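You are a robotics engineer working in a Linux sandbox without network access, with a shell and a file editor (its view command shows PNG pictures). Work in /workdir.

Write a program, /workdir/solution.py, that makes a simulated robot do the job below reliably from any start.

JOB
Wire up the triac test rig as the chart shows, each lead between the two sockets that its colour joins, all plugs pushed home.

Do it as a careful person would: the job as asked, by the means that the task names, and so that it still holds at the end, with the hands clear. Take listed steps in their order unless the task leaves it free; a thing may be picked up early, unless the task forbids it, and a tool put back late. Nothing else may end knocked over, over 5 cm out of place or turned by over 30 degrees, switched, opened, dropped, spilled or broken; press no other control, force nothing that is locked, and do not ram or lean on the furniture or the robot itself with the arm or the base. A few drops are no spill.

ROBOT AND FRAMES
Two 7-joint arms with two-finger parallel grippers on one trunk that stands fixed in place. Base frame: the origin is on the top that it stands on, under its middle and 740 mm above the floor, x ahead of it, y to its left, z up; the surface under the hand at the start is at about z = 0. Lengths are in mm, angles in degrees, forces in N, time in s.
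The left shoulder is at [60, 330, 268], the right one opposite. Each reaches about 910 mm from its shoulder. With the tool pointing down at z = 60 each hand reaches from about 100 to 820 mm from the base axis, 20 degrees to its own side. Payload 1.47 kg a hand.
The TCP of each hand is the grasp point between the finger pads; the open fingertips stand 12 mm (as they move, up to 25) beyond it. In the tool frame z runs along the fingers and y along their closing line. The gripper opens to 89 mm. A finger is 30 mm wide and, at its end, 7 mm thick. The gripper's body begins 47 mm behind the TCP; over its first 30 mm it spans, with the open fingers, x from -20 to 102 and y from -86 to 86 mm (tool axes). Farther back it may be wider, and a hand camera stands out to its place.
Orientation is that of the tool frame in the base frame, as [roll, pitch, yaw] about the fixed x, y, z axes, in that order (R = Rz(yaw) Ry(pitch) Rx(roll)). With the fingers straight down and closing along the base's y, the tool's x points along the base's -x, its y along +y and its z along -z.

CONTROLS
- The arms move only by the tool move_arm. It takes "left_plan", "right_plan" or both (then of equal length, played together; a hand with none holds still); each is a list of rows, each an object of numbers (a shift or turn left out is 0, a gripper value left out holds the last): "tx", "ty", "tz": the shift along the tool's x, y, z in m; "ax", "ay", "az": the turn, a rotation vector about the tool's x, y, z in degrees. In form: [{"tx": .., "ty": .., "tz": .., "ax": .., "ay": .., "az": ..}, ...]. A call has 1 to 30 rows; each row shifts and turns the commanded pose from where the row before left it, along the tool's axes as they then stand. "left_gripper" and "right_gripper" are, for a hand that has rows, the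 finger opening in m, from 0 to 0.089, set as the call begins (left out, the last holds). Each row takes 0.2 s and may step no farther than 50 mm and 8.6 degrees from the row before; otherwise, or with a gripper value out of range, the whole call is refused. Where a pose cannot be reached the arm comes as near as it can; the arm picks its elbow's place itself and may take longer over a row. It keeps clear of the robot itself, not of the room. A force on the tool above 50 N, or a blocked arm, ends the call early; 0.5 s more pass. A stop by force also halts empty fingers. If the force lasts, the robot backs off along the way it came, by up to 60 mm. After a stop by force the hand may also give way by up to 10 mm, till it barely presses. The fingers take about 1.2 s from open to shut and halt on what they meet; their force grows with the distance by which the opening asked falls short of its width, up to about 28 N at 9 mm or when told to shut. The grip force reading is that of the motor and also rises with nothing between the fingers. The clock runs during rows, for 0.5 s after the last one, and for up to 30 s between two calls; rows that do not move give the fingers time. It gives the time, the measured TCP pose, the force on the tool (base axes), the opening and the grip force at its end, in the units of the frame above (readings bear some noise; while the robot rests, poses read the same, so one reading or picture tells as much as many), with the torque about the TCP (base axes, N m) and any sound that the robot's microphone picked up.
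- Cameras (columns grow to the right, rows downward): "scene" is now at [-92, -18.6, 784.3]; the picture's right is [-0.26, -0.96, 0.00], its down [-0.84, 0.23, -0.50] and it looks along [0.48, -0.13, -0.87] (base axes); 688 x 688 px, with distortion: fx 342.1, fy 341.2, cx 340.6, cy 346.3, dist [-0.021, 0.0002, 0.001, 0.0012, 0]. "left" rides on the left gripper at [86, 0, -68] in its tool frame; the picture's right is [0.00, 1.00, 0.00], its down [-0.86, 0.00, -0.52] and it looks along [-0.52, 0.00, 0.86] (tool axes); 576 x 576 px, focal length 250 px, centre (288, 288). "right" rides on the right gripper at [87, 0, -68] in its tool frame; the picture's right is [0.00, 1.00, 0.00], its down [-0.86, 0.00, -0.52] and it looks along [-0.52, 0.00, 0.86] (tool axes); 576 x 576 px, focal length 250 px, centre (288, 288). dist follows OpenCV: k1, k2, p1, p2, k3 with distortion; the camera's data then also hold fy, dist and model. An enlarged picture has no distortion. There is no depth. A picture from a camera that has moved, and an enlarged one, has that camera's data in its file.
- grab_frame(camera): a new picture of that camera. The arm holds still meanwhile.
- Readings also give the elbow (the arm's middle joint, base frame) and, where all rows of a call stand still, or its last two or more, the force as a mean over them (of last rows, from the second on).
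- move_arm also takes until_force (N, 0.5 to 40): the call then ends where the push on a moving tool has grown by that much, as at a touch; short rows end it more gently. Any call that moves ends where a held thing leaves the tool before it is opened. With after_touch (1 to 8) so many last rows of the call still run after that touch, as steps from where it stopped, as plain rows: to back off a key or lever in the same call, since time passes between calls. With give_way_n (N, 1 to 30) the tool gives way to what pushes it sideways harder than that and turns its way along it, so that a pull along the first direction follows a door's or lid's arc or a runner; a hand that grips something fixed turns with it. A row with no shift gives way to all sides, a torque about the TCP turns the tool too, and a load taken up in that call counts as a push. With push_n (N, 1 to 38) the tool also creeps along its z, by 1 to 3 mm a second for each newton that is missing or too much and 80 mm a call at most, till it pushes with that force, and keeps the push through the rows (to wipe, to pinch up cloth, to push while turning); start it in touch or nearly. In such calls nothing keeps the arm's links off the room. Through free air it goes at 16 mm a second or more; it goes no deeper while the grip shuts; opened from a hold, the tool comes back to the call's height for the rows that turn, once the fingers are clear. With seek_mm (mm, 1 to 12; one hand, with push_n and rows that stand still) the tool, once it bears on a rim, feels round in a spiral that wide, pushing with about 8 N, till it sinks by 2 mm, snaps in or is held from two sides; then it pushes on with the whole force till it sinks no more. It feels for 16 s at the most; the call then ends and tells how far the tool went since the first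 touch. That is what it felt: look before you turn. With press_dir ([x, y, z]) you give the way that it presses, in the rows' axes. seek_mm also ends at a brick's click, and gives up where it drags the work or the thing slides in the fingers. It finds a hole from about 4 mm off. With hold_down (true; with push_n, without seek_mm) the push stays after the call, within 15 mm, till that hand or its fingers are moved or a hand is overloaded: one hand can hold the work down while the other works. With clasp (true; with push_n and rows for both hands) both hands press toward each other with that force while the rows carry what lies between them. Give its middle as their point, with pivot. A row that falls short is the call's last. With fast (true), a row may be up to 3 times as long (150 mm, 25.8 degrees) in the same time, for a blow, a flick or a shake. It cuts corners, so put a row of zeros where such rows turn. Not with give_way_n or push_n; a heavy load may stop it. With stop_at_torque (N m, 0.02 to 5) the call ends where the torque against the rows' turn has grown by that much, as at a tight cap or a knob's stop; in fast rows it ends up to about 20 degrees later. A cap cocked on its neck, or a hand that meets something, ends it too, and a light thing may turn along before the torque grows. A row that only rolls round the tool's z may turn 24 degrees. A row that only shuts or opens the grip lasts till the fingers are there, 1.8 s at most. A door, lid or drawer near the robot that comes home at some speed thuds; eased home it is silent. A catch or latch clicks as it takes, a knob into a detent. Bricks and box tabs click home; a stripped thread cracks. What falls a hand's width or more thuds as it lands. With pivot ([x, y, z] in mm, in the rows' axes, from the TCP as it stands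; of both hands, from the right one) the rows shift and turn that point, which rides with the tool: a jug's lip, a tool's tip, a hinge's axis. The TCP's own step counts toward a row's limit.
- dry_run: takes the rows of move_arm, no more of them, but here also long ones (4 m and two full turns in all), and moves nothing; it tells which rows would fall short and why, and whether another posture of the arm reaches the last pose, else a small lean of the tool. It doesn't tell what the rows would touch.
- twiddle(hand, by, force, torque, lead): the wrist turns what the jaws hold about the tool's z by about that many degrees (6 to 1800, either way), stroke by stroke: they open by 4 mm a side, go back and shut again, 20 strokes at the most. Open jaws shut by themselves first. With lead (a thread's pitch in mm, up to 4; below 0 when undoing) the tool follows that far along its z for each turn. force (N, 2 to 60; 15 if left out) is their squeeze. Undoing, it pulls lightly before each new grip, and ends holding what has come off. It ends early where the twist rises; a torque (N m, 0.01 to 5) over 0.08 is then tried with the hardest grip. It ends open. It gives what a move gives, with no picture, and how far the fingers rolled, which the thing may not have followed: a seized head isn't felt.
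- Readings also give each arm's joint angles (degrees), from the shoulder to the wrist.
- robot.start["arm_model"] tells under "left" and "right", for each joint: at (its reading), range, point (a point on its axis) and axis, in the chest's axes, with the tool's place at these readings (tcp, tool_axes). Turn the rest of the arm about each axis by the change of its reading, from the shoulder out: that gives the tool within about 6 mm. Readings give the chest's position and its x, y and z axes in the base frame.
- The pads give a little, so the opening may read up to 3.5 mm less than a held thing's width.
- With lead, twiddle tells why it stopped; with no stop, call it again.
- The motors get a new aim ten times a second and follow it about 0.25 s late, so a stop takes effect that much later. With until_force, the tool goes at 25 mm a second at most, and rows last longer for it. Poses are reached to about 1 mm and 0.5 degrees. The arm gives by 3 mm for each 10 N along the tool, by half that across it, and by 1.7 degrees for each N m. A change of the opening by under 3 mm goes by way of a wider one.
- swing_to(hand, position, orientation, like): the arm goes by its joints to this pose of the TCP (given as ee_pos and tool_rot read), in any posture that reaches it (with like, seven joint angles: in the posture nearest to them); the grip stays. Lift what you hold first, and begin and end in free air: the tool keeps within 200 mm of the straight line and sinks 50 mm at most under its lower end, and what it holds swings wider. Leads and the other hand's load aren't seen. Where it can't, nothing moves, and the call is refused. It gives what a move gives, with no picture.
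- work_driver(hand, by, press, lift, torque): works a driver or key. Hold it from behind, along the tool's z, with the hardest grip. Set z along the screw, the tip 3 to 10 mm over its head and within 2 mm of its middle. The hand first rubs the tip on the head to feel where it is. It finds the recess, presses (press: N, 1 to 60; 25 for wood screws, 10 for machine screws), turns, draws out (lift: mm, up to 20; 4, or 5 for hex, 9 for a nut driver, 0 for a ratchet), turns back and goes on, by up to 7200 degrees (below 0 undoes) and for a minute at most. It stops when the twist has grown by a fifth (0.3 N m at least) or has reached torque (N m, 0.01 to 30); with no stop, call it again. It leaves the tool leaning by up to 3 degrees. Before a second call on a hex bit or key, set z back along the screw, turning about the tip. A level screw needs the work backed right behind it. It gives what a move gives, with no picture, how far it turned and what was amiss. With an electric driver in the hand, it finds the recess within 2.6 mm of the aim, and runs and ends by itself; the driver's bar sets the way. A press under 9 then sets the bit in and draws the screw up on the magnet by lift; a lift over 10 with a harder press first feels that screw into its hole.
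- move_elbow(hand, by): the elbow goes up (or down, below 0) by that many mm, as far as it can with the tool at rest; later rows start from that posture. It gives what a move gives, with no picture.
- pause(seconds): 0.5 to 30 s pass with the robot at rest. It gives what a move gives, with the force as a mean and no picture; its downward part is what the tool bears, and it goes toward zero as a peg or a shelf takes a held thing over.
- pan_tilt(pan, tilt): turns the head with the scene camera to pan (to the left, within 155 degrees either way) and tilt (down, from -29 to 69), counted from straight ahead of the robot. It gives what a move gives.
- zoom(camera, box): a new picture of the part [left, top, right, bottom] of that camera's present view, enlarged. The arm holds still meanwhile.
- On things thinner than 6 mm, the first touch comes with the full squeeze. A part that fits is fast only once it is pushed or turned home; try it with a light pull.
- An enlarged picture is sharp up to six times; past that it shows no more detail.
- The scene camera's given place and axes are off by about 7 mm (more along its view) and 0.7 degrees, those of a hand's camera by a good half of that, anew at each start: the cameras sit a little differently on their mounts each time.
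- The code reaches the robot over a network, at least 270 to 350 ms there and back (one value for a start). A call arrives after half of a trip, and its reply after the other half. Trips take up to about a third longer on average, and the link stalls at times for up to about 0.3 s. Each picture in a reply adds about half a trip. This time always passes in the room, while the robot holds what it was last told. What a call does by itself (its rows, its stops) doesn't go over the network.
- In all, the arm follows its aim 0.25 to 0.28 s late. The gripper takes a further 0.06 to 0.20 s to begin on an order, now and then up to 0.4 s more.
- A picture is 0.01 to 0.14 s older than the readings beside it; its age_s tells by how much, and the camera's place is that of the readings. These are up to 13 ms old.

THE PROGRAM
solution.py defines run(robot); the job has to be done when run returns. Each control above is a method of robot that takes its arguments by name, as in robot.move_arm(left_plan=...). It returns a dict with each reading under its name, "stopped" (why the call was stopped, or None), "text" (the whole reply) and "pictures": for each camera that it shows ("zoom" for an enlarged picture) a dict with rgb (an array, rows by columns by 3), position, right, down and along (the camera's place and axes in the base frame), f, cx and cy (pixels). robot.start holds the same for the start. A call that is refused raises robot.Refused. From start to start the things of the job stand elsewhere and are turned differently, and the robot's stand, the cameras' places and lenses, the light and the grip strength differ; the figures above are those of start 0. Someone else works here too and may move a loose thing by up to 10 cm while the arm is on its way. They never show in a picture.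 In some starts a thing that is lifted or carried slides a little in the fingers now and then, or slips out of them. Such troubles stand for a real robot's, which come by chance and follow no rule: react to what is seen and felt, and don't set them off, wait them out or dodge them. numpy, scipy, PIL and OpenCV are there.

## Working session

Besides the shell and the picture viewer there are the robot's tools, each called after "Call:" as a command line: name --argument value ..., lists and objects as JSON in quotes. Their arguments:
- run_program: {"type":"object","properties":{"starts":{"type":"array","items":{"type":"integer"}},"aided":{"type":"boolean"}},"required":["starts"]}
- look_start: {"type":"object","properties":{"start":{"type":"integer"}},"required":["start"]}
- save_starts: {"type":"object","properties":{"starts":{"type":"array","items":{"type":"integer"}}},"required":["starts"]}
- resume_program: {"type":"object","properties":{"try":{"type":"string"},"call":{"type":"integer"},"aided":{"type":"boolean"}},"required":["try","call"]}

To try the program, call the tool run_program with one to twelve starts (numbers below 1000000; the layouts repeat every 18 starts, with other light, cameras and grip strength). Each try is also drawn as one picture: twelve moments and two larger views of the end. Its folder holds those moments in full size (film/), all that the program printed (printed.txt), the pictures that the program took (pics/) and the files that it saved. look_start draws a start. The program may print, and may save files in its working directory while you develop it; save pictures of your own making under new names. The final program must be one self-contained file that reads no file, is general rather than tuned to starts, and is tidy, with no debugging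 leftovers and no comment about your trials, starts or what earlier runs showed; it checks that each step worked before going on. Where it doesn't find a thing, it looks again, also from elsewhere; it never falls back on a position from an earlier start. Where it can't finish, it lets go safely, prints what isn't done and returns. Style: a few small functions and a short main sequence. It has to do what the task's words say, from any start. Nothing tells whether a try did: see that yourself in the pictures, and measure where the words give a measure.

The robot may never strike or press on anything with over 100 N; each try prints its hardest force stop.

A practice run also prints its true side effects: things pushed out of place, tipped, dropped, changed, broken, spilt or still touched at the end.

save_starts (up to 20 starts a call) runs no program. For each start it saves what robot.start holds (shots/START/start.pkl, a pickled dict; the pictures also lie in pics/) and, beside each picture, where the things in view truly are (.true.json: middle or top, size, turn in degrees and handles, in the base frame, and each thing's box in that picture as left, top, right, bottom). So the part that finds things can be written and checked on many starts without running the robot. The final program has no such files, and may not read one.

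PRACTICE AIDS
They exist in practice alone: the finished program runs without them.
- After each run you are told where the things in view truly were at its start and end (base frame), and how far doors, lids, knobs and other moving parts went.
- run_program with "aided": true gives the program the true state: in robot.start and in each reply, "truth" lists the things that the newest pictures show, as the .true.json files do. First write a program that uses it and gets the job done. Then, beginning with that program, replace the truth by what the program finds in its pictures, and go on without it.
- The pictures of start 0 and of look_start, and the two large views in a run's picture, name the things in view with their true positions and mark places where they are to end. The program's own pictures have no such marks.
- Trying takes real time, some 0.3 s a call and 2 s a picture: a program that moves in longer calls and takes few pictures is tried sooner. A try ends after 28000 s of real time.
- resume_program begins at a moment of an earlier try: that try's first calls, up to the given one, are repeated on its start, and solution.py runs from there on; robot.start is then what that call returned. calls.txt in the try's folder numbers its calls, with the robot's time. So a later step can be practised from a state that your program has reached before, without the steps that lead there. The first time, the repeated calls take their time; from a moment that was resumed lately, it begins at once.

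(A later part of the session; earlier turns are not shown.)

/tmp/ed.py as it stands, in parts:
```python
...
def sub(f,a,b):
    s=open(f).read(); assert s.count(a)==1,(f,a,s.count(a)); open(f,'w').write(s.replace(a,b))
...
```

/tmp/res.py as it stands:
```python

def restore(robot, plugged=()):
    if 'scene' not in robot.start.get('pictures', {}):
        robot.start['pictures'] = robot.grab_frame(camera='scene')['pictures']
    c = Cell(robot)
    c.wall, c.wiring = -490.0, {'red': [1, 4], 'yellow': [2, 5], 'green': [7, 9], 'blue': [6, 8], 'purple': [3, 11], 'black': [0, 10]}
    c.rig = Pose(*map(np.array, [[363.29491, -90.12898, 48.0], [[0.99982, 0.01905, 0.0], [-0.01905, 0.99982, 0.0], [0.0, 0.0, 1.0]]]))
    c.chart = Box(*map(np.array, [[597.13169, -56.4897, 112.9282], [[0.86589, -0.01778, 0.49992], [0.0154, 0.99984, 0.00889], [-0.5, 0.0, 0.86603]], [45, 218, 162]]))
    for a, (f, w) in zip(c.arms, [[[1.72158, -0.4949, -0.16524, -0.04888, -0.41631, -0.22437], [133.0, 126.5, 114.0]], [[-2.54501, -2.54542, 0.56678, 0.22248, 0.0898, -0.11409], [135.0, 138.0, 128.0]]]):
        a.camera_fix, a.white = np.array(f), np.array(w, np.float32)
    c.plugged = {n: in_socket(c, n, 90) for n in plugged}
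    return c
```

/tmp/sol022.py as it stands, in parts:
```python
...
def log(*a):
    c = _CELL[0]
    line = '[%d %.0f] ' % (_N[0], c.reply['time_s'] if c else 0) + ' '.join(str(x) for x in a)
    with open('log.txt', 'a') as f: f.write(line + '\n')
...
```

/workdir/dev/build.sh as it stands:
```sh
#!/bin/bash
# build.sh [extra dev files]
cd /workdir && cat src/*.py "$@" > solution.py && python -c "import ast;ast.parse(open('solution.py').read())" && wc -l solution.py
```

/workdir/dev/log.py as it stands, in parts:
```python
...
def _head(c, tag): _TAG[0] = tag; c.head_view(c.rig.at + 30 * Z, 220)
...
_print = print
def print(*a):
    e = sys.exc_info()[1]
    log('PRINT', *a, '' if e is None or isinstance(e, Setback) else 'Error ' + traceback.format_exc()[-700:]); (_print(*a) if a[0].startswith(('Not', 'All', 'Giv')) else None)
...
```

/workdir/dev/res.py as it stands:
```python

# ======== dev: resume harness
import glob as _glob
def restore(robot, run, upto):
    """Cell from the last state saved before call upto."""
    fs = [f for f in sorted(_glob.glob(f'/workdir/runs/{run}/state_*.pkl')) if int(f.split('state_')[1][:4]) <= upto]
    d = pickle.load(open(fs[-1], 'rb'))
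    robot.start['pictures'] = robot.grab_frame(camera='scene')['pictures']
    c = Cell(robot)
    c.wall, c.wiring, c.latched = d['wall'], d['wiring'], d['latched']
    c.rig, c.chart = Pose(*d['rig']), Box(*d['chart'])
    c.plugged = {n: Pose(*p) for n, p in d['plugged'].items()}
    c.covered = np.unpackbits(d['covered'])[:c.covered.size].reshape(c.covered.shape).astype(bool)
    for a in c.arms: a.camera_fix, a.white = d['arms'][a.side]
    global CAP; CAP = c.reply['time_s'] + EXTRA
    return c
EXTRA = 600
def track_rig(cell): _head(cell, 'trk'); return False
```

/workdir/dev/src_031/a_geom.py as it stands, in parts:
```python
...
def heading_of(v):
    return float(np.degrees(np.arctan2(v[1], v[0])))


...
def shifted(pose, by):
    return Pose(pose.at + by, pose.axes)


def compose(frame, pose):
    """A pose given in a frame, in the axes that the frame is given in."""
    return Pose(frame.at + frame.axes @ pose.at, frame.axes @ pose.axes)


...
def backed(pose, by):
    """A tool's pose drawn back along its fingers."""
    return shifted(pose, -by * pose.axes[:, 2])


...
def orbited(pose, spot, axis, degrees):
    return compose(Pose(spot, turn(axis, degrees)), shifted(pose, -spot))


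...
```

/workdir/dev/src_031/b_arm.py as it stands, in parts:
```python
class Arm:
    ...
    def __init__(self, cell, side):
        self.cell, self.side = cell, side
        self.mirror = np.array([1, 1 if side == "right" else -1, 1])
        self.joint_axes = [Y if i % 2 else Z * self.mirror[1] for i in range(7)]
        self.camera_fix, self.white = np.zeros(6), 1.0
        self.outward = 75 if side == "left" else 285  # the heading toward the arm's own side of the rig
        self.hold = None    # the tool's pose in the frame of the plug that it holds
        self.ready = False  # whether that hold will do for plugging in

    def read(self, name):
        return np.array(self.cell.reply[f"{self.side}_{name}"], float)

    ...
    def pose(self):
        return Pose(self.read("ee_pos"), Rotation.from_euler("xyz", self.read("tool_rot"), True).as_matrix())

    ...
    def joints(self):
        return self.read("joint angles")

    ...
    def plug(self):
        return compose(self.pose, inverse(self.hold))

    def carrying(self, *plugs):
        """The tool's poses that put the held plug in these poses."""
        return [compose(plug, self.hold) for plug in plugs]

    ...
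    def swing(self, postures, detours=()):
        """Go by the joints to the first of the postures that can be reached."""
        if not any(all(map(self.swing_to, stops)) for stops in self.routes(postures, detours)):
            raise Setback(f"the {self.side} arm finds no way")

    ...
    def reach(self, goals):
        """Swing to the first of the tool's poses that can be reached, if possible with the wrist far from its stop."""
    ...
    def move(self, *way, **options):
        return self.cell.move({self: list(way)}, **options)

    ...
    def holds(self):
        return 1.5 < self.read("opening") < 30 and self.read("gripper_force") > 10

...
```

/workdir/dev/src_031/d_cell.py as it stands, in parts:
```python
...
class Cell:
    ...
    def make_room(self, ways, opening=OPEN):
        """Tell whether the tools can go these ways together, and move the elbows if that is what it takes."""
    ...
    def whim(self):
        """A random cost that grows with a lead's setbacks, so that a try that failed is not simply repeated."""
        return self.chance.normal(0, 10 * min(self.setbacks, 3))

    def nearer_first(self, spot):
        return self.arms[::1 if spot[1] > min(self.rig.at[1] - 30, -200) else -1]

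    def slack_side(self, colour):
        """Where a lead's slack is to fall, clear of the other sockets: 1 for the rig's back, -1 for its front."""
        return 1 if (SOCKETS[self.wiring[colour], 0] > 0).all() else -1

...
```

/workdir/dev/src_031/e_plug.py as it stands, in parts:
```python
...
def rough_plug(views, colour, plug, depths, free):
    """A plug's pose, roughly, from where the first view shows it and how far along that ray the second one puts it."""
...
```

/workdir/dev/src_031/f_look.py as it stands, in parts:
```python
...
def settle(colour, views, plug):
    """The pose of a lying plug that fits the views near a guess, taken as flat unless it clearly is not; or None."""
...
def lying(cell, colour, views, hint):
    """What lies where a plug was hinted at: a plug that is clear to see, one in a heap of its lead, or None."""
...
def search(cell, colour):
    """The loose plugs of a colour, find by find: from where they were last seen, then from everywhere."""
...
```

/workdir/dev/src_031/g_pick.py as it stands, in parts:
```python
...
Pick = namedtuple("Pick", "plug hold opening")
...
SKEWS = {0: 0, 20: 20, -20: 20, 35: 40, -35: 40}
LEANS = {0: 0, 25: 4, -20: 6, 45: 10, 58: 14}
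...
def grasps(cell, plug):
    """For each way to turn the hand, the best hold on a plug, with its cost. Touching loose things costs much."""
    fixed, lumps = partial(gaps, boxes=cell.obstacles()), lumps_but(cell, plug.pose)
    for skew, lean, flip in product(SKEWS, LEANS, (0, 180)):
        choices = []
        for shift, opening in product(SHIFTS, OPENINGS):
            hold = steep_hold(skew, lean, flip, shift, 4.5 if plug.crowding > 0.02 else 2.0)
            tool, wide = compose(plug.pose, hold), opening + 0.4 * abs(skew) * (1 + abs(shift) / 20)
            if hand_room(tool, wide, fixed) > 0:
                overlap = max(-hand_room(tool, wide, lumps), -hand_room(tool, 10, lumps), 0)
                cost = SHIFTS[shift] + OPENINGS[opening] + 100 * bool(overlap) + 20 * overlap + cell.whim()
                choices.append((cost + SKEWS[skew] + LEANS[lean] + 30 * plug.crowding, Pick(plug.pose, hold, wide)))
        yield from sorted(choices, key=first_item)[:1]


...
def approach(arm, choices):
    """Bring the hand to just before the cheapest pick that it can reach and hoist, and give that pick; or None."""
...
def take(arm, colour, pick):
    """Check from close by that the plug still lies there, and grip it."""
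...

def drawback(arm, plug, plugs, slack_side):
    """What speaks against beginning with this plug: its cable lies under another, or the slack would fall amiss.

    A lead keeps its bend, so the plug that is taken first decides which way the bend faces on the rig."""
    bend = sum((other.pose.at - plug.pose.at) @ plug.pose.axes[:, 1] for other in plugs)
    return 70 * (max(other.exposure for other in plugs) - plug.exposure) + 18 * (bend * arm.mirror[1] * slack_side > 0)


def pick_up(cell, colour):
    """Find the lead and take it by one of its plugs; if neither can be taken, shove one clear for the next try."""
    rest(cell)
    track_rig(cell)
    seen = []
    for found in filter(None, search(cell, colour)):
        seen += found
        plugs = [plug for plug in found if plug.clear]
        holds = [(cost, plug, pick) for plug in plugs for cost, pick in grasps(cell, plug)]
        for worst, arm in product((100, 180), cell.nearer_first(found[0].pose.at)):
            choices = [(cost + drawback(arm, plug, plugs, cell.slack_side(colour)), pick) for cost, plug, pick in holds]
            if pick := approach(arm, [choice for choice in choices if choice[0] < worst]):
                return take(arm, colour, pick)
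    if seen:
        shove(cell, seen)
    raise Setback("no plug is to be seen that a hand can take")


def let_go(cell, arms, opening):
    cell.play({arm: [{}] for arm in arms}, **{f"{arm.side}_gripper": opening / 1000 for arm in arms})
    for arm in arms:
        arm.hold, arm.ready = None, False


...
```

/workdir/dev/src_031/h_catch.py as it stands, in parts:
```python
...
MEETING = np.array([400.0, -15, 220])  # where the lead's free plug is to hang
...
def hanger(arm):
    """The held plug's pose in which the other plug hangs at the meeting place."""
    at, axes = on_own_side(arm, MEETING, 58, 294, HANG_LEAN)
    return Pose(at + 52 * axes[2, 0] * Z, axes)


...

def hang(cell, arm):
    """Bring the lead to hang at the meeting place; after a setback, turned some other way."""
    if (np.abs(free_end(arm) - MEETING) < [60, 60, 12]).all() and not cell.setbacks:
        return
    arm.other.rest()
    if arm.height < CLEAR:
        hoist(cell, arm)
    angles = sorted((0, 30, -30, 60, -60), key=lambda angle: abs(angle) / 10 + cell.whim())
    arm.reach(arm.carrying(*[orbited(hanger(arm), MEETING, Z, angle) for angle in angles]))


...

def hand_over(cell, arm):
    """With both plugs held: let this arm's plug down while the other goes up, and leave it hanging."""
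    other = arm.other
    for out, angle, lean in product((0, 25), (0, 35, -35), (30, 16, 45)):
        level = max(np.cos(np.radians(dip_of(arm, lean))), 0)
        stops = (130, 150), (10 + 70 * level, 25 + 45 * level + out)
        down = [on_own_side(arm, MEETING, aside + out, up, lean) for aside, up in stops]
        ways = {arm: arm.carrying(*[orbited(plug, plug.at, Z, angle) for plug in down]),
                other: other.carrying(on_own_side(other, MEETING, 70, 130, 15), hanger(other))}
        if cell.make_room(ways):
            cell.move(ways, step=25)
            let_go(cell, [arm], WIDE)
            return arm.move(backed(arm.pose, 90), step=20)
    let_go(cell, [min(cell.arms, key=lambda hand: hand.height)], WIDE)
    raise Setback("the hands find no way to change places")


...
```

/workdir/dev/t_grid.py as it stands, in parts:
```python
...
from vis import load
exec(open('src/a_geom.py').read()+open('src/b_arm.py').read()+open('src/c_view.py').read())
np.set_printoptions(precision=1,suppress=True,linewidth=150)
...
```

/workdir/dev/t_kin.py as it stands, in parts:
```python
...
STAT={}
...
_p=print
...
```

View /tmp/a.png

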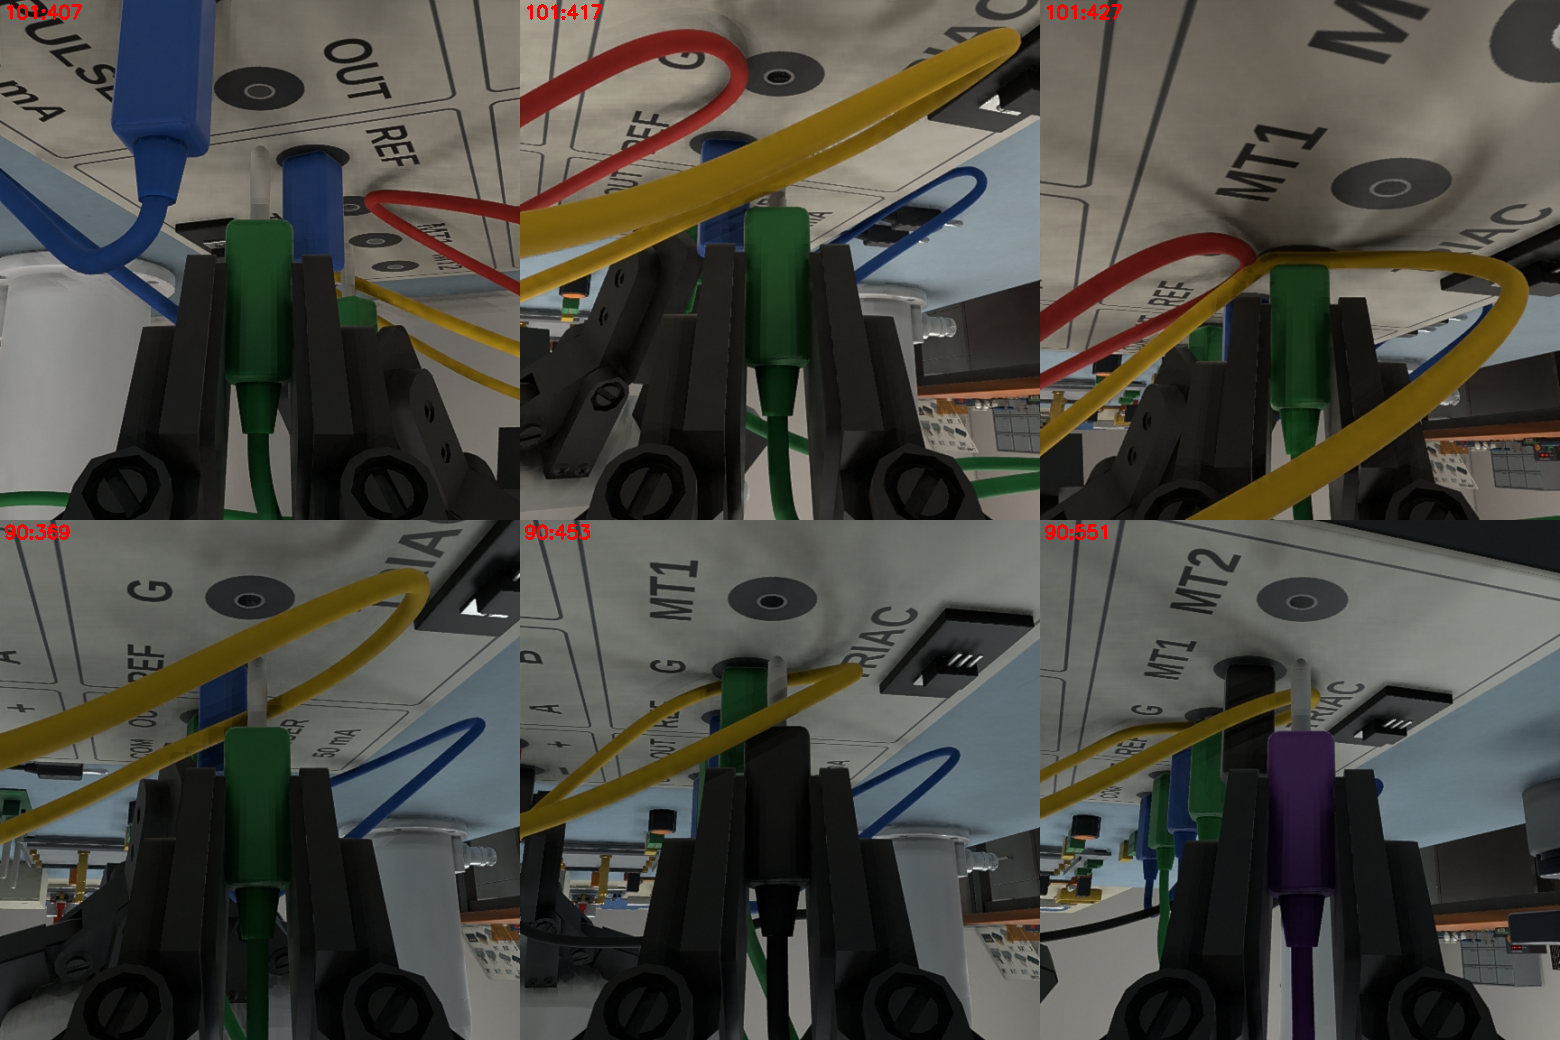

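```bash
cd /workdir; cat dev/lib.py; cat dev/t_kin.py; grep -h "  plan " runs/02[256]_*/log.txt runs/031*/log.txt | awk '{print $5}' | sort | uniq -c; grep -h "PUSH True" runs/025*/log.txt runs/031*/log.txt | sed -E 's/.*True \[ *[-0-9.]+ +[-0-9.]+ +([-0-9.]+) *\].*/\1/' | sort -n | uniq -c | tr '\n' ';'; sed -n '/PLUGIN/,/DRAWOUT/p' runs/031_start95/log.txt | head -50 | grep -v "@touch\|@push_home" | cut -c1-170
```

```text
import sys,time,glob,pickle; sys.path.insert(0,'/workdir/dev')
exec(''.join(open(f).read() for f in sorted(glob.glob('/workdir/src/*.py'))))
np.set_printoptions(precision=1,suppress=True,linewidth=170)
def load(f): return pickle.load(open(f,'rb'))
def tile(ims,cols,out='/tmp/a.png',size=None):
    ims=[np.clip(i,0,255).astype(np.uint8) for i in ims]; ims=[np.dstack([i]*3) if i.ndim==2 else i for i in ims]
    if size: ims=[cv2.resize(i,None,fx=size/max(i.shape[:2]),fy=size/max(i.shape[:2]),interpolation=cv2.INTER_AREA) for i in ims]
    h=max(i.shape[0] for i in ims); w=max(i.shape[1] for i in ims)
    ims=[np.pad(i,((0,h-i.shape[0]),(0,w-i.shape[1]),(0,0))) for i in ims]
    while len(ims)%cols: ims.append(np.zeros_like(ims[0]))
    cv2.imwrite(out,np.vstack([np.hstack(ims[i:i+cols]) for i in range(0,len(ims),cols)])[...,::-1])
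def data(s): return load(f'/workdir/runs/{"012" if s<9 else "013"}_start{s}/data.pkl')
def calibrated(s):
    D=data(s); hv=View(D['head'][0],on_hand=False)
    hs=see_sockets(hv,np.array([380.,-160,PANEL]),(220,320),1.0); rig=compose(rows_pose(hs),Pose(-SOCKETS.mean(0),np.eye(3)))
    S=[(v,see_sockets(v,rig.at,(110,150),.5)) for v in (View(D['cal%d'%k][0]) for k in range(3))]
    lf,rig=calibrate(S,rig,False)
    hf,_=calibrate([(hv,hs)],rig,True)
    v=View(D['calr'][0]); rf,_=calibrate([(v,see_sockets(v,rig.at,(110,150),.5))],rig,True)
    V={k:View(p,hf if k.startswith('head') else rf if k.startswith(('right','calr')) else lf,not k.startswith('head')) for k,(p,_) in D.items()}
    W={c:np.median(V[c].colours(sheet(rig.at,X,Y,(60,100),4)),(0,1)) for c in('cal0','calr','head')}
    for k,v in V.items(): v.white=W['head' if k.startswith('head') else 'calr' if k.startswith(('right','calr')) else 'cal0']
    return D,V,rig,(lf,rf,hf)
def true_plugs(s):
    import json
    T={}
    D=data(s); lists=[r.get('truth',[]) for _,r in D.values()]+[json.load(open(f'/workdir/shots/{s}/pics/000_{c}.true.json'))['things'] for c in('scene','left','right')]
    for l in lists:
        for t in l:
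            if t['name'].endswith(' plug'):
                a=np.radians(t['yaw']+270); T[tuple(np.round(np.array(t['centre'])[:2]/6))]=(t['name'].split()[0],np.array(t['centre']),np.array([np.cos(a),np.sin(a),0]),t['tilt'])
    return list(T.values())
def lview(run,n):
    import os
    while not os.path.exists(f'/workdir/runs/{run}/v{n:04d}.png'): n+=1
    pic,fix,white,spot,truth=load(f'/workdir/runs/{run}/v{n:04d}.pkl'); pic['rgb']=cv2.imread(f'/workdir/runs/{run}/v{n:04d}.png')[...,::-1].copy()
    v=View(pic,fix,white=white); v.spot,v.truth,v.tag=spot,truth,'%04d'%n; return v
def overlay(v,colour,pose,half=36):
    ray=unit(pose.at-v.at); side=unit(np.cross(ray,Z)); pts=sheet(pose.at,np.cross(side,ray),-side,(half,half),.2)
    im=v.colours(pts)*1.4; g=outside(pose,v.at,unit(pts-v.at).reshape(-1,3)).reshape(im.shape[:2]); m=np.dstack([v.like(colour,pts)*255]*3)
    for i in (im,m): i[np.abs(g)<.1]=(255,0,255)
    return np.vstack([im,m])
# kinematic dry run of the whole job with a fake robot:  t_kin.py "[0,3]" seed [v]   env M=meeting  X=1 also tests mend/lay_down
exec(open('/workdir/dev/t_plan0.py').read().split("if __name__")[0])
import os
rng=np.random.default_rng(int(sys.argv[2]) if len(sys.argv)>2 else 0)
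def setq(c,arm,q):
    p=arm.links(q)[1]; s=arm.side
    c.reply={**c.reply,s+'_joint angles':q,s+'_ee_pos':p.at,s+'_tool_rot':Rotation.from_matrix(p.axes).as_euler('xyz',True)}
STAT={}
def call(c,name,**k):
    c.reply={**c.reply,'stopped':None,'text':'snap'}; c.latched+=k.get('push_n')==22
    if name=='swing_to': setq(c,getattr(c,k['hand']),np.array(k['like'])); STAT['t']+=3
    if name=='move_arm':
        n=max(len(k.get(a.side+'_plan',[])) for a in c.arms); STAT['t']+=.2*n+.9
        for i in range(n):
            for a in c.arms:
                rows=k.get(a.side+'_plan')
                if not rows or not rows[i]: continue
                r=list(rows[i].values()); g=compose(a.pose,Pose(np.array(r[:3])*1000,spin(np.radians(r[3:])))); q=a.solve(a.joints,g,12)
                assert length(r[:3])<.05 and length(r[3:])<8.6
                if q is None or (q<LOW-3).any() or (q>HIGH+3).any(): print('   !! short',STAT['step'],a.side,a.joints.round()); raise Setback('short')
                setq(c,a,q); a.cell.reply[a.side+'_ee_pos']=g.at
                if i%3==0:
                    rm=a.room([q],20)
                    if rm<-4 and STAT.get('said')!=STAT['step']: STAT['said']=STAT['step']; print('   !! room %.0f'%rm,STAT['step'],a.side,a.pose.at.round(),q.round())
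            ends=[a.plug for a in c.arms if a.hold]
            if len(ends)==2:
                d=length(ends[0].at-45*ends[0].axes[:,0]-ends[1].at+45*ends[1].axes[:,0]); STAT['d'][STAT['step']]=max(STAT['d'].get(STAT['step'],0),round(d))
        for a in c.arms:
            if a.side+'_gripper' in k: g=k[a.side+'_gripper']*1000; c.reply[a.side+'_opening']=max(g,12); c.reply[a.side+'_gripper_force']=28*(g==0)
    return c.reply
Cell.call=call
class NV: pass
Arm.snap=lambda *a: NV()
track_rig=lambda c: False
def take(arm,colour,pick,q):
    arm.swing([q]); g=compose(pick.plug,pick.hold); arm.move(backed(g,90),g); arm.hold,arm.ready=pick.hold,False; arm.grip(0)
    z=pick.hold.axes; print('  ',colour,arm.side[0],pick.plug.at[:2].round(),'lean %.0f'%np.degrees(np.arcsin(z[0,2])),'flip'*int(z[0,0]<0),'shift %.0f'%(pick.hold.at+25.5*z[:,2])[0],'open %.0f'%pick.opening,end=' ')
HP=[None]; TILT=float(os.environ.get('TILT',12)); KEEP=[None]
def plug_spots_(*a):
    if KEEP[0] is not None: KEEP[0]=None; return [HP[0]]
    c=STAT['c']; at=a[2].at+rng.normal(0,[16,16,8]); p=plug_pose(at,rng.uniform(0,360),90); HP[0]=Pose(at,spin(np.radians(rng.normal(0,TILT,3)))@p.axes); return [HP[0]]
def wrap(n):
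    f=globals()[n]
    def g(*a,**k): STAT['step']=n; return f(*a,**k)
    globals()[n]=g
for n in('catch','hand_over','plug_in','pick_up','unplug','press_again','lay_down','views_of_rig'): wrap(n)
_pc=plan_catch
def plan_catch(c,arm,plug,angles):
    a,s=_pc(c,arm,plug,angles)
    if a is not None: KEEP[0]=a; HP[0]=s; _p('turn',a,end=' ')
    return a,s
_lo=lowering
def lowering(c,s,b): STAT['bow']=b; return _lo(c,s,b)
_pl=plan_lowering
def plan_lowering(c,col):
    t=time.time(); r=_pl(c,col); STAT['spread']=[round(heading_of(-w[0].axes[:,2]@c.rig.axes)%360) for w in r[1].values()],round(time.time()-t); return r
_mr=Cell.make_room
def mr(c,ways,opening=OPEN):
    q0=[a.joints for a in c.arms]; r=_mr(c,ways,opening)
    for a,q in zip(c.arms,q0):
        if length(a.joints-q)>1: _p('[sw %s %s %.0f]'%(STAT['step'][:4],a.side[0],length(a.joints-q)),end='')
    if not r and VERB:
        paths = in_step([[arm.pose] + way for arm, way in ways.items()], 25)
        P={arm: arm.follow(arm.joints, path[1:]) for arm, path in zip(ways, paths)}
        for a in ways:
            for i,q in enumerate(P[a]):
                o=P[a.other][i] if a.other in P else a.other.joints
                if q is None or (q<LOW).any() or (q>HIGH).any(): print('      no',STAT['step'],a.side,i,len(P[a]),'limit',P[a][i-1]); break
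                if o is not None and (o>LOW).all() and (o<HIGH).all() and a.room([q],opening,[o])<=0:
                    B=a.balls(q,opening); sp=gaps(B[:,:3],c.obstacles())-B[:,3]; k=sp.argmin()
                    print('      no',STAT['step'],a.side,i,len(P[a]),'room %.0f'%a.room([q],opening,[o]),'obst ball',k,B[k].round(),'%.0f'%sp[k],'other %.0f'%apart(B[None],a.other.balls(o,OPEN)[None]),q.round()); break
    return r
VERB=len(sys.argv)>3
Cell.make_room=mr
if 'M' in os.environ: MEETING[:]=eval(os.environ['M'])
_p=print
def print(*a,**k):
    if 'lead:' in str(a[0]):
        STAT['n']=STAT.get('n',0)+1; _p('\n     **',*a,*([(x.pose.at.round(),x.joints.round(),x.room([x.joints])) for x in STAT['c'].arms] if VERB else []),end=' ')
        if STAT['n']%3==0: raise StopIteration
    else: _p(*a,**k)
standing=lambda arm,seat: PIN if sys._getframe(1).f_code.co_name=='touch_down' else 0
real=(plug_spots,rough_plug,Outline)
class FO:
    def __init__(s,*a): pass
    def match(s,f): return [1,1]
    def fit(s,p,*f): return Fit(p,0,0)
fit_hanging=lambda v,c,p,rolls=0:p
for s in eval(sys.argv[1]):
    plug_spots,rough_plug,Outline=real
    c,V=fake_cell(s); STAT.update(t=0,d={},c=c); print(s,c.rig.at.round(),round(heading_of(c.rig.axes[:,0])),'wall',round(c.wall)); T0=time.time()
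    for a in c.arms: setq(c,a,REST[a.side])
    P={}
    for side,spot,cols in(('right',np.array([280,-380,6.]),("red","yellow","purple")),('left',np.array([280,120,6.]),("black","blue","green"))):
        vs=[V[side+'z0'],V[side+'z1']]; note_floor(c,vs)
        for col in cols:
            ps=[settle(c,col,vs,rough_plug(vs,col,h,range(0,-95,-3),'xyzh')) for h in plug_spots(vs[0],col,plug_pose(spot,0),260) if vs[1].sees(h.at+CROSS).all()]
            P[col]=sorted(filter(None,ps),key=lambda p:p.crowding)
    plug_spots,rough_plug,Outline=plug_spots_,(lambda v,c,h,*a:h),FO
    search=lambda c,col:[P[col]]
    order=lead_order(c)
    for col in order:
        STAT['colour']=col
        if not P[col]: print('  ',col,'not in the stored views'); c.plugged.update({m:in_socket(m,hand_heading(a,0)) for a,m in zip(c.arms,c.wiring[col])}); continue
        STAT['n']=0
        with suppress(StopIteration): wire_lead(c,col)
        print('spread',STAT.get('spread'),[m in c.plugged and round(heading_of(c.plugged[m].axes[:,2])%360) for m in c.wiring[col]],'bow',STAT.get('bow'),flush=True)
        for a in c.arms: a.hold=None
    print('views',len(views_of_rig(c)))
    print('   t',round(STAT['t']),STAT['d'],'cpu',round(time.time()-T0))
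    if 'X' in os.environ:
        for col in order:
            for arm,m in zip(c.arms,c.wiring[col]):
                c.setbacks=0
                try: grip_standing(c,arm,m); withdraw(c,arm); _p(m,round(heading_of(-arm.pose.axes[:,2]@c.rig.axes)%360),end='; ')
                except Setback as e: _p(m,e,end='; ')
        for arm in c.arms:
            rest(c); arm.hold=UPRIGHT; arm.grip(0)
            try: lay_down(c,arm); _p('laid',arm.side,end=' ')
            except Setback as e: _p('lay',arm.side,e)
            withdraw(c,arm)
        _p()
      2 -60
      3 -90
      7 30
      4 60
      2 90
    479 None
      1 -1.1;      2 -0.9;      6 -0.8;      2 -0.7;     10 -0.6;     15 -0.5;     35 -0.4;     41 -0.3;     37 -0.2;     30 -0.1;      9 -0.;      6 0.;      6 0.1;      2 0.2;      1 0.3;      1 0.6;[104 224]  PLUGIN
[104 224]   seats 0.6s bow 50 ['[413. -95.  62.] h103', '[ 418. -209.   62.] h263']
[110 241]   INHAND over left err [1.4 0.1 6.9] tilt 0/2 yaw 12/12 open 12.1 27.7 F [0.5 0.  0.4]
[113 247]     touch [0. 7. 0.] pin out by -1.1
[115 262]     @_pr move_ {'push_n': 9, 'seek_mm': 8} row 2 (left hand): it sank and bears ag ['touch: [0.2, 2.2, -5.2]'] ('l', array([413., -86.,  94.]), array([0.3, 0.2,
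[116 263]     press 9 from [ 1.3 -0.1 15.7] by [ 0.2  1.6 -5.6] F [-0.9  0.1  0.5]
[118 267]     press 22 from [ 0.6  1.3 10.1] by [-1.1  1.3 -7.3] F [-1.9  0.2 -0.4]
[118 267]   PULLUP left
[127 281]     touch [ -0. -13.  -0.] pin out by -1.2
[129 288]     @_pr move_ {'push_n': 9, 'seek_mm': 8} row 2 (left hand): it sank and bears ag ['touch: [-1.3, 2.3, -8.6]'] ('l', array([411., -86.,  90.]), array([ 0.2,  1
[130 289]     press 9 from [ 0.1 -0.6 15.3] by [-0.8  2.  -8.8] F [-0.9  0.8  0.5]
[132 293]     press 22 from [-0.6  1.3  6.6] by [-0.5  0.7 -2.7] F [-0.1  0.8 -0.4]
[132 293]   PULLUP left
[141 307]     touch [ 0.  0. 13.] pin out by -0.2
[144 312]     press 22 from [-0.2  0.5 11.7] by [-0.6  0.8 -6.8] F [-1.5  0.   0.2]
[144 312]   PULLUP left
[153 327]     touch [ 0. 13.  0.] pin out by -0.0
[156 332]     press 22 from [-0.2 -0.4 13.8] by [-0.3  1.4 -8.6] F [-0.7  1.8  0. ]
[156 332]   PULLUP left
[165 347]     touch [ -0.  -0. -13.] pin out by -0.5
[168 352]     press 22 from [-0.  -0.2 13.3] by [-0.1  0.9 -7.4] F [-0.9  1.2  0. ]
[168 352]   PULLUP left
[173 358]   PUSH False [ 0.4 -0.5 32.5] F [ 0.  -1.   0.1] open 12.1
[173 358]   DRAWOUT
[213 436]  PLUGIN
[214 442]    swivel right [-22.   0.  18.   0.   4.   0.  -3.] [ 0.  -0.1 -0.1]
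[214 442]   seats 4.6s bow 50 ['[413. -95.  62.] h123', '[ 418. -209.   62.] h243']
[220 459]   INHAND over left err [1.4 0.2 0.1] tilt 0/2 yaw 32/33 open 12.3 27.5 F [-0.6 -0.1  0. ]
[223 464]     touch [0. 7. 0.] pin out by -0.8
[225 470]     @_pr move_ {'push_n': 9, 'seek_mm': 8} row 2 (left hand): it sank and bears ag ['touch: [-1.4, 0.9, -8.9]'] ('l', array([408., -88.,  90.]), array([-0.1, -0
[226 470]     press 9 from [ 0.5 -0.5 14.2] by [-1.5  0.6 -9.1] F [ 0.5 -0.7  1.3]
[227 473]     @_pr move_ {'push_n': 22, 'give_way_n': 2}  ['heard: snap']
[228 474]     press 22 from [-0.9 -0.2  5.2] by [ 0.3 -0.4 -6. ] F [ 0.9 -1.3  1.7]
[228 474]   PUSH True [-0.3 -0.8 -0.6] F [ 0.9 -1.3  1.7] open 12.3
[230 475]   INHAND over right err [ 2.8 -0.3  1.6] tilt 0/1 yaw 63/63 open 11.7 28.0 F [ 0.   0.  -0.3]
[233 481]     touch [0. 7. 0.] pin out by -2.6
```

```bash
cd /workdir; cat > /tmp/p.py <<'EOF'
import glob,re,sys
rows=[]
for f in sorted(glob.glob('/workdir/runs/02[56]_*/log.txt')+glob.glob('/workdir/runs/03[1-9]_*/log.txt')):
    L=open(f).read().split('\n'); col=None; last={}
    for l in L:
        m=re.search(r'LEAD (\w+)',l)
        if m: col=m[1]
        m=re.search(r'INHAND over (\w+)',l)
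        if m: side=m[1]
        m=re.search(r'PUSH True \[(.*?)\] F \[(.*?)\]',l)
        if m: last[col[:3],side]=(float(m[1].split()[2]),float(m[2].split()[2]),l.split()[0])
    ck=[l for l in L if 'CHECK' in l]
    T={}
    if ck:
        for k,(c,v) in enumerate(re.findall(r'(\w{3}) [0-9.]+\|(\S+)',ck[-1])): T[c,('left','right')[k%2]]=v
    for k,v in last.items(): rows.append((v[0],v[1],f.split('/')[-2],v[2],k,T.get(k)))
for r in sorted(rows,reverse=True):
    if r[0]>-0.05 and r[0]>=0.1 or r[5] not in (None,'None','0.0'): print(r)
print(len(rows))
EOF
python /tmp/p.py; cat dev/t_plan0.py | head -40
```

```text
(0.6, 1.3, '031_start90', '[375', ('gre', 'right'), '2.0')
(0.3, 1.1, '031_start101', '[439', ('gre', 'right'), '3.0')
(0.2, 2.2, '031_start91', '[303', ('blu', 'right'), '0.0')
(0.2, 0.7, '026_start72', '[579', ('bla', 'left'), '0.0')
(0.2, 0.5, '025_start54', '[460', ('bla', 'right'), '0.0')
(0.1, 1.4, '031_start101', '[697', ('pur', 'right'), 'None')
(0.1, 1.4, '025_start55', '[265', ('yel', 'right'), '0.0')
(0.1, 1.1, '025_start61', '[545', ('pur', 'left'), 'None')
(0.1, 1.1, '025_start58', '[113', ('red', 'left'), '0.0')
(0.1, 0.8, '026_start85', '[135', ('red', 'right'), 'None')
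(0.1, 0.6, '031_start95', '[322', ('yel', 'right'), '0.0')
(0.1, 0.2, '031_start95', '[494', ('gre', 'left'), '0.0')
(0.0, 0.8, '025_start62', '[396', ('gre', 'right'), '1.0')
(-0.2, 1.3, '025_start57', '[439', ('gre', 'right'), '2.0')
(-0.4, 1.5, '026_start85', '[127', ('red', 'left'), '-4.0')
(-0.6, 0.5, '026_start83', '[712', ('gre', 'right'), '2.0')
296
exec(open('/workdir/dev/lib.py').read())
class Fake:
    class Refused(Exception): pass
def fake_cell(s):
    D,V,rig,fx=calibrated(s)
    r=Fake(); r.start=load(f'/workdir/shots/{s}/start.pkl')
    c=Cell(r); c.rig=rig
    c.wall=find_wall(View(r.start['pictures']['right'],fx[1]))+4
    up=turn(Y,30)@Z
    dots=two_rows(round_marks(V['head'],sheet(np.array([590,-100.,125]),up,Y,(260,420),1.5),24),up,Y,45)
    read_chart(c,V['head'],dots)
    for k in('left0','right0','cal0','leftz0','rightz0'): note_floor(c,[V[k]])
    return c,V
if __name__=='__main__':
  ims=[]
  for s in eval(sys.argv[1]):
    c,V=fake_cell(s); print(s,'wall',c.wall,'rig',c.rig.at,'chart',c.chart.at, list(c.wiring.values())==[[1,4],[2,5],[7,9],[6,8],[3,11],[0,10]])
    print('   rest',{n:[p.at[:2].astype(int).tolist()+[round(heading_of(p.axes[:,0]))] for p in islice(resting_places(c,[m],c.socket(n)),2)] for n,m in((1,4),(2,5),(3,11))})
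    ims.append(~c.covered*255)
    for side,spot,cols in(('right',np.array([280,-380,0.]),("red","yellow","purple")),('left',np.array([280,120,0.]),("black","blue","green"))):
        vs=[V[side+'z0'],V[side+'z1']]; note_floor(c,vs)
        for col in cols:
            plugs=[]
            for at,h in plug_spots(vs[0],col,spot,260):
                p=vs[1].sees(at+CROSS).all() and settle(c,col,vs,rough_plug(vs,col,at,h))
                if p: plugs.append(p)
            if not plugs: print('  ',col,'none'); continue
            t=time.time()
            try:
                p=make_plan(c,sorted(plugs,key=lambda p:p.crowding))
                print('  ',col,'%.0fs'%(time.time()-t),p.arm.side[0],p.plug.numbers[:4].astype(int),'cr%.2f'%p.plug.crowding,p.hold.pose.axes[:,2],p.delivery.socket,p.delivery.goal.at[:2].round(),round(heading_of(p.delivery.goal.axes@[1,0,1])),p.delivery.trailing.at[:2].round(),round(heading_of(p.delivery.trailing.axes[:,0])))
            except Setback as e: print('  ',col,len(plugs),'%.1fs'%(time.time()-t),'FAIL',[p.numbers for p in plugs])
  tile(ims,2)
```

```bash
cd /workdir; cat > /tmp/x.py <<'EOF'

def _run(robot):
    c = restore(robot, '031_start105', 55); arm = c.right
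    start = arm.pose; out = []
    for k in range(1, 21):
        ok = arm.move(shifted(start, k * 15 * Z), step=5, until_force=30)
        out.append('%.0f %s %.1f' % (arm.height, arm.read('wrist_force').round(), arm.read('opening')))
        if k in (4, 7, 10, 13): _head(c, 'p%d' % k)
        if not arm.holds(): break
    _print(*out, sep='; ')
EOF
dev/build.sh dev/log.py dev/res.py /tmp/x.py
```

```text
1743 solution.py
```

Call:
resume_program --try "031_start105" --call 55 --aided true

```text
start 105: the program ran to its end; ended at 147 s after 18 calls; force stops 0; side effects: none; picture: runs/033_start105/film.png
truly, at the start (base frame, mm): black lead middle [416.0, 56.0, 3.0]; black plug middle [322.0, 88.0, 6.0], turned -98.0 degrees; black plug middle [317.0, 50.0, 6.0], turned -98.0 degrees; blue lead middle [311.0, 32.0, 5.0]; blue plug middle [217.0, 58.0, 6.0], turned -97.0 degrees; blue plug middle [212.0, 20.0, 6.0], turned -97.0 degrees; green lead middle [350.0, -17.0, 3.0]; green plug middle [262.0, -62.0, 6.0], turned -52.0 degrees; green plug middle [285.0, -92.0, 6.0], turned -52.0 degrees; red lead middle [252.0, -317.0, 3.0]; red plug middle [163.0, -363.0, 6.0], turned -51.0 degrees; yellow lead middle [230.0, -421.0, 3.0]; purple lead middle [219.0, -609.0, 3.0]; purple plug middle [118.0, -605.0, 6.0], turned -107.0 degrees; wiring chart middle [600.0, -247.0, 133.0], turned -93.0 degrees; triac test rig middle [365.0, -259.0, 30.0], turned -94.0 degrees
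truly, at the end (base frame, mm): black lead middle [416.0, 56.0, 3.0]; black plug middle [322.0, 88.0, 6.0], turned -98.0 degrees; black plug middle [317.0, 50.0, 6.0], turned -98.0 degrees; blue lead middle [311.0, 32.0, 5.0]; blue plug middle [217.0, 58.0, 6.0], turned -97.0 degrees; blue plug middle [212.0, 20.0, 6.0], turned -97.0 degrees; green lead middle [350.0, -17.0, 3.0]; green plug middle [262.0, -62.0, 6.0], turned -52.0 degrees; green plug middle [285.0, -92.0, 6.0], turned -52.0 degrees; red lead middle [199.0, -369.0, 13.0]; red plug middle [94.0, -464.0, 11.0], turned -54.0 degrees; red plug middle [188.0, -396.0, 8.0], turned -55.0 degrees; yellow lead middle [232.0, -423.0, 3.0]; yellow plug middle [156.0, -483.0, 6.0], turned -41.0 degrees; yellow plug middle [167.0, -499.0, 6.0], turned -50.0 degrees; purple lead middle [219.0, -609.0, 3.0]
44 [ 2.  1. -2.] 12.1; 60 [ 4.  2. -2.] 12.1; 74 [ 6.  3. -3.] 12.1; 90 [ 4.  2. -4.] 12.1; 104 [ 4.  2. -4.] 12.1; 121 [ 3.  2. -4.] 12.1; 134 [ 3.  3. -6.] 12.1; 151 [ 3.  1. -6.] 12.1; 165 [ 3.  1. -4.] 12.1; 179 [ 3.  1. -5.] 12.1; 196 [ 3.  1. -7.] 12.1; 210 [ 3.  1. -7.] 12.1; 223 [0. 0. 0.] 0.0
```

```bash
cd /workdir; cat /tmp/ed.py; cat > /tmp/e1.py <<'EOF'
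exec(open('/tmp/ed.py').read())
sub('src/b_arm.py', '''        self.ready = False  # whether that hold will do for plugging in
''', '''        self.ready = False  # whether that hold will do for plugging in
        self.about = 0      # how far the lead is to be turned about before the other hand takes it
''')
sub('src/g_pick.py', '''def drawback(arm, plug, plugs, slack_side):
    """What speaks against beginning with this plug: its cable lies under another, or the slack would fall amiss.

    A lead keeps its bend, so the plug that is taken first decides which way the bend faces on the rig."""
    bend = sum((other.pose.at - plug.pose.at) @ plug.pose.axes[:, 1] for other in plugs)
    return 70 * (max(other.exposure for other in plugs) - plug.exposure) + 18 * (bend * arm.mirror[1] * slack_side > 0)
''', '''def bends_amiss(arm, plug, plugs, slack_side):
    """A lead keeps its bend, so the plug that is taken first decides to which side of the rig its slack would fall."""
    bend = sum((other.pose.at - plug.at) @ plug.axes[:, 1] for other in plugs)
    return bend * arm.mirror[1] * slack_side > 0
''')
sub('src/g_pick.py', '''        holds = [(cost, plug, pick) for plug in plugs for cost, pick in grasps(cell, plug)]
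        for worst, arm in product((100, 180), cell.nearer_first(found[0].pose.at)):
            choices = [(cost + drawback(arm, plug, plugs, cell.slack_side(colour)), pick) for cost, plug, pick in holds]
            if pick := approach(arm, [choice for choice in choices if choice[0] < worst]):
                return take(arm, colour, pick)
''', '''        freest = max(plug.exposure for plug in found)
        holds = [(cost + 70 * (freest - plug.exposure), pick) for plug in plugs for cost, pick in grasps(cell, plug)]
        for worst, arm in product((100, 180), cell.nearer_first(found[0].pose.at)):
            amiss = partial(bends_amiss, arm, plugs=plugs, slack_side=cell.slack_side(colour))
            if pick := approach(arm, [(cost + 18 * amiss(pick.plug), pick) for cost, pick in holds if cost < worst]):
                arm.about = 180 * amiss(pick.plug)
                return take(arm, colour, pick)
''')
sub('src/g_pick.py', '''choices.append((cost + SKEWS[skew] + LEANS[lean] + 30 * plug.crowding, Pick(plug.pose, hold, wide)))''',
'''cost += SKEWS[skew] + LEANS[lean] * (3 - 2 * plug.exposure) + 30 * plug.crowding
                choices.append((cost, Pick(plug.pose, hold, wide)))''')
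sub('src/g_pick.py', '''        arm.hold, arm.ready = None, False
''', '''        arm.hold, arm.ready, arm.about = None, False, 0
''')
sub('src/h_catch.py', '''    angles = sorted((0, 30, -30, 60, -60), key=lambda angle: abs(angle) / 10 + cell.whim())
    arm.reach(arm.carrying(*[orbited(hanger(arm), MEETING, Z, angle) for angle in angles]))
''', '''    angles = sorted((0, 20, -20, 40, -40), key=lambda angle: abs(angle) / 10 + cell.whim())
    arm.reach(arm.carrying(*[orbited(hanger(arm), MEETING, Z, about + angle) for about in (arm.about, 0) for angle in angles]))
''')
sub('src/h_catch.py', '''def hand_over(cell, arm):
    """With both plugs held: let this arm's plug down while the other goes up, and leave it hanging."""
    other = arm.other
''', '''def turn_back(cell, arm):
    """With both plugs held: bring a hand that has turned the lead about round toward its own side again."""
    off = (arm.outward - heading_of(arm.plug.at - arm.other.plug.at) + 180) % 360 - 180
    for angle in (off, off - 360 * np.sign(off)) if abs(off) > 100 else ():
        way = [orbited(shifted(arm.pose, -60 * part * Z), arm.other.plug.at, Z, angle * part) for part in (0.25, 0.5, 0.75)]
        if cell.make_room({arm: way}):
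            return arm.move(*way)


def hand_over(cell, arm):
    """With both plugs held: let this arm's plug down while the other goes up, and leave it hanging."""
    other = arm.other
    turn_back(cell, arm)
''')
sub('src/h_catch.py', '''    hang(cell, arm)
    lanes =''', '''    arm.about = 0
    hang(cell, arm)
    lanes =''')
sub('dev/t_kin.py', '''def take(arm,colour,pick,q):
    arm.swing([q]); g=compose(pick.plug,pick.hold); arm.move(backed(g,90),g);''', '''def take(arm,colour,pick):
    if 'A' in os.environ: arm.about=180
    g=compose(pick.plug,pick.hold); arm.move(g);''')
sub('dev/t_kin.py', '''ps=[settle(c,col,vs,rough_plug(vs,col,h,range(0,-95,-3),'xyzh')) for h''', '''ps=[lying(c,col,vs,h) for h''')
sub('dev/t_kin.py', '''_lo=lowering
''', '''_hg=hang
def hang(c,arm):
    _hg(c,arm)
    if arm.about: _p('about %.0f j7 %.0f'%((heading_of(arm.plug.axes[:,0])-arm.outward)%360,arm.joints[6]),end=' ')
_tb=turn_back
def turn_back(c,arm):
    STAT['step']='turn_back'; _tb(c,arm); STAT['step']='hand_over'
    if arm.about: _p('-> %.0f'%((heading_of(arm.plug.axes[:,0])-arm.outward+180)%360-180),end=' ')
_lo=lowering
''')
EOF
python /tmp/e1.py; (A=1 timeout 550 python dev/t_kin.py "[0,5,11]" 1 > /tmp/k1.txt 2>&1 &  A=1 timeout 550 python dev/t_kin.py "[2,9,15]" 1 > /tmp/k2.txt 2>&1; wait); cat /tmp/k1.txt /tmp/k2.txt | cut -c1-200
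```

```text
import re
def sub(f,a,b):
    s=open(f).read(); assert s.count(a)==1,(f,a,s.count(a)); open(f,'w').write(s.replace(a,b))
def between(f,a,b,new):
    s=open(f).read(); i=s.index(a); j=s.index(b,i) if b else len(s); open(f,'w').write(s[:i]+new+s[j:])
0 [ 381. -153.   48.] 4 wall -542
   red r [ 199. -314.] lean 25 flip shift 0 open 26 about 220 j7 88 turn 90 -> -50 spread ([68, 292], 1) [100, 260] bow 50
   yellow r [ 255. -392.] lean 25  shift 0 open 26 about 220 j7 -92 [sw turn r 86]-> -38 [sw hand r 58]
     ** The yellow lead: the right arm finds no way. [sw catc l 94]turn 60 spread ([68, 292], 1) [110, 250] bow 50
   blue l [208. -19.] lean 0  shift 0 open 26 about 0 j7 113 
     ** The blue lead: the plug hangs turned out of the hand's reach. about 0 j7 113 -> 0 [sw plug r 115]spread ([112, 248], 3) [80, 290] bow 0
   green l [311.  10.] lean 0  shift 0 open 26 about 0 j7 113 -> 0 spread ([112, 248], 1) [80, 280] bow 0
   black not in the stored views
   purple r [ 256. -476.] lean 25  shift 0 open 26 about 220 j7 -92 [sw turn r 105]-> -27 [sw hand r 30]
     ** The purple lead: the right arm finds no way. spread ([112, 248], 1) [60, 280] bow 0
views 2
   t 740 {'hand_over': 228, 'plug_in': 241, 'turn_back': 250} cpu 52
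5 [ 380. -155.   48.] 3 wall -542
   red r [ 190. -253.] lean 23  shift 0 open 34 about 0 j7 93 -> 0 [sw hand r 30]spread ([68, 292], 1) [100, 260] bow 50
   yellow r [ 207. -415.] lean 25  shift 0 open 26 about 220 j7 -92 [sw turn r 105]-> -36 [sw hand r 30]
     ** The yellow lead: the right arm finds no way. spread ([68, 292], 1) [80, 250] bow 50
   blue l [160. -22.] lean 0 flip shift 0 open 26 about 0 j7 -67 -> 0 spread ([112, 248], 1) [80, 280] bow 0
   green l [376.  45.] lean 0  shift 0 open 26 about 0 j7 113 -> 0 spread ([112, 248], 1) [80, 280] bow 0
   black l [295. 161.] lean 0  shift 0 open 26 about 0 j7 113 -> 0 [sw catc r 53]turn -90 spread ([112, 248], 1) [80, 280] bow 0
   purple r [ 226. -473.] lean 25  shift 0 open 26 about 220 j7 -92 [sw turn r 105]-> -40 [sw hand r 30]
     ** The purple lead: the right arm finds no way. [sw catc l 90]turn 60 spread ([112, 248], 1) [110, 280] bow 0
views 2
   t 834 {'hand_over': 229, 'plug_in': 239, 'turn_back': 253} cpu 56
11 [ 343. -107.   48.] -2 wall -490
   red not in the stored views
   yellow r [ 212. -291.] lean 25  shift 0 open 26 about 220 j7 -92 -> -140 
     ** The yellow lead: the hands find no way to change places. about 220 j7 -92 [sw turn r 105]-> -29 [sw hand r 59][sw plug l 60][sw plug r 30]spread ([68, 292], 2) [120, 260] bow 50
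   blue l [294. 133.] lean 0  shift 0 open 26 about 0 j7 113 [sw catc l 112]turn 60 -> 60 spread ([112, 248], 1) [80, 280] bow 0
   green l [193. -17.] lean 0  shift 0 open 26 about 0 j7 113 [sw catc r 29]-> 0 [sw catc r 30]turn -60 [sw plug r 28]spread ([112, 248], 1) [80, 280] bow 0
   black l [150.  74.] lean 0  shift 0 open 26 about 0 j7 113 -> 0 spread ([112, 248], 1) [80, 280] bow 0
   purple r [ 220. -377.] lean 25  shift 0 open 26 about 220 j7 -92 -> -140 
     ** The purple lead: the hands find no way to change places. about 220 j7 -92 -> -140 
     ** The purple lead: the hands find no way to change places. about 220 j7 -92 -> -140 
     ** The purple lead: the hands find no way to change places. spread ([112, 248], 1) [False, False] bow 0
views 2
   t 698 {'hand_over': 264, 'turn_back': 243, 'plug_in': 240} cpu 80
2 [364. -90.  48.] -1 wall -490
   red not in the stored views
   yellow r [ 213. -380.] lean 25  shift 0 open 26 about 220 j7 -92 [sw catc r 105]turn 90 -> -50 [sw hand r 59]
     ** The yellow lead: the right arm finds no way. [sw plug r 30]spread ([68, 292], 1) [100, 260] bow 50
   blue l [305. 130.] lean 0  shift 0 open 26 about 0 j7 113 -> 0 spread ([112, 248], 1) [80, 280] bow 0
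   green l [206.  23.] lean 0  shift 0 open 26 about 0 j7 113 
     ** The green lead: the plug hangs turned out of the hand's reach. about 40 j7 146 -> 40 spread ([112, 248], 1) [100, 300] bow 0
   black l [183. 141.] lean 25  shift 0 open 26 about 140 j7 -90 [sw turn l 86]-> 37 [sw hand l 30]spread ([112, 248], 1) [80, 280] bow 0
   purple r [ 274. -421.] lean 23  shift 0 open 34 about 0 j7 93 -> 0 [sw hand r 60]spread ([112, 248], 1) [70, 280] bow 0
views 2
   t 697 {'hand_over': 233, 'plug_in': 234, 'turn_back': 253} cpu 52
9 [ 363. -187.   48.] 1 wall -590
   red r [ 162. -364.] lean 53  shift -9 open 31 about 0 j7 102 -> 0 spread ([68, 292], 1) [100, 260] bow 50
   yellow r [ 247. -451.] lean 25  shift 0 open 26 about 220 j7 -92 [sw turn r 105]-> -36 spread ([68, 292], 1) [100, 260] bow 50
   blue not in the stored views
   green l [282.  -4.] lean 0  shift 0 open 26 about 0 j7 113 -> 0 spread ([112, 248], 1) [80, 280] bow 0
   black l [198. 114.] lean 0  shift 0 open 26 about 0 j7 113 -> 0 spread ([112, 248], 1) [80, 280] bow 0
   purple not in the stored views
views 2
   t 511 {'hand_over': 229, 'plug_in': 240, 'turn_back': 250} cpu 44
15 [ 365. -260.   48.] -3 wall -642
   red r [ 190. -391.] lean 20  shift 0 open 40 about 180 j7 -20 
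     ** The red lead: the left arm finds no way. about 220 j7 -56 [sw turn r 30]-> -35 [sw hand r 58]spread ([68, 292], 1) [90, 280] bow 50
   yellow r [ 171. -497.] lean 45  shift 0 open 26 about 200 j7 -73 [sw turn r 87]-> -46 [sw hand r 30][sw catc l 30][sw catc r 87]turn 60 spread ([68, 292], 1) [100, 260] bow 50
   blue l [218.  19.] lean 0  shift 0 open 26 about 0 j7 113 -> 0 spread ([112, 248], 1) [80, 280] bow 0
   green not in the stored views
   black l [322.  50.] lean 0  shift 0 open 26 about 0 j7 113 -> 0 spread ([112, 248], 1) [80, 280] bow 0
   purple not in the stored views
views 2
   t 563 {'turn_back': 252, 'hand_over': 227, 'plug_in': 242} cpu 44
```

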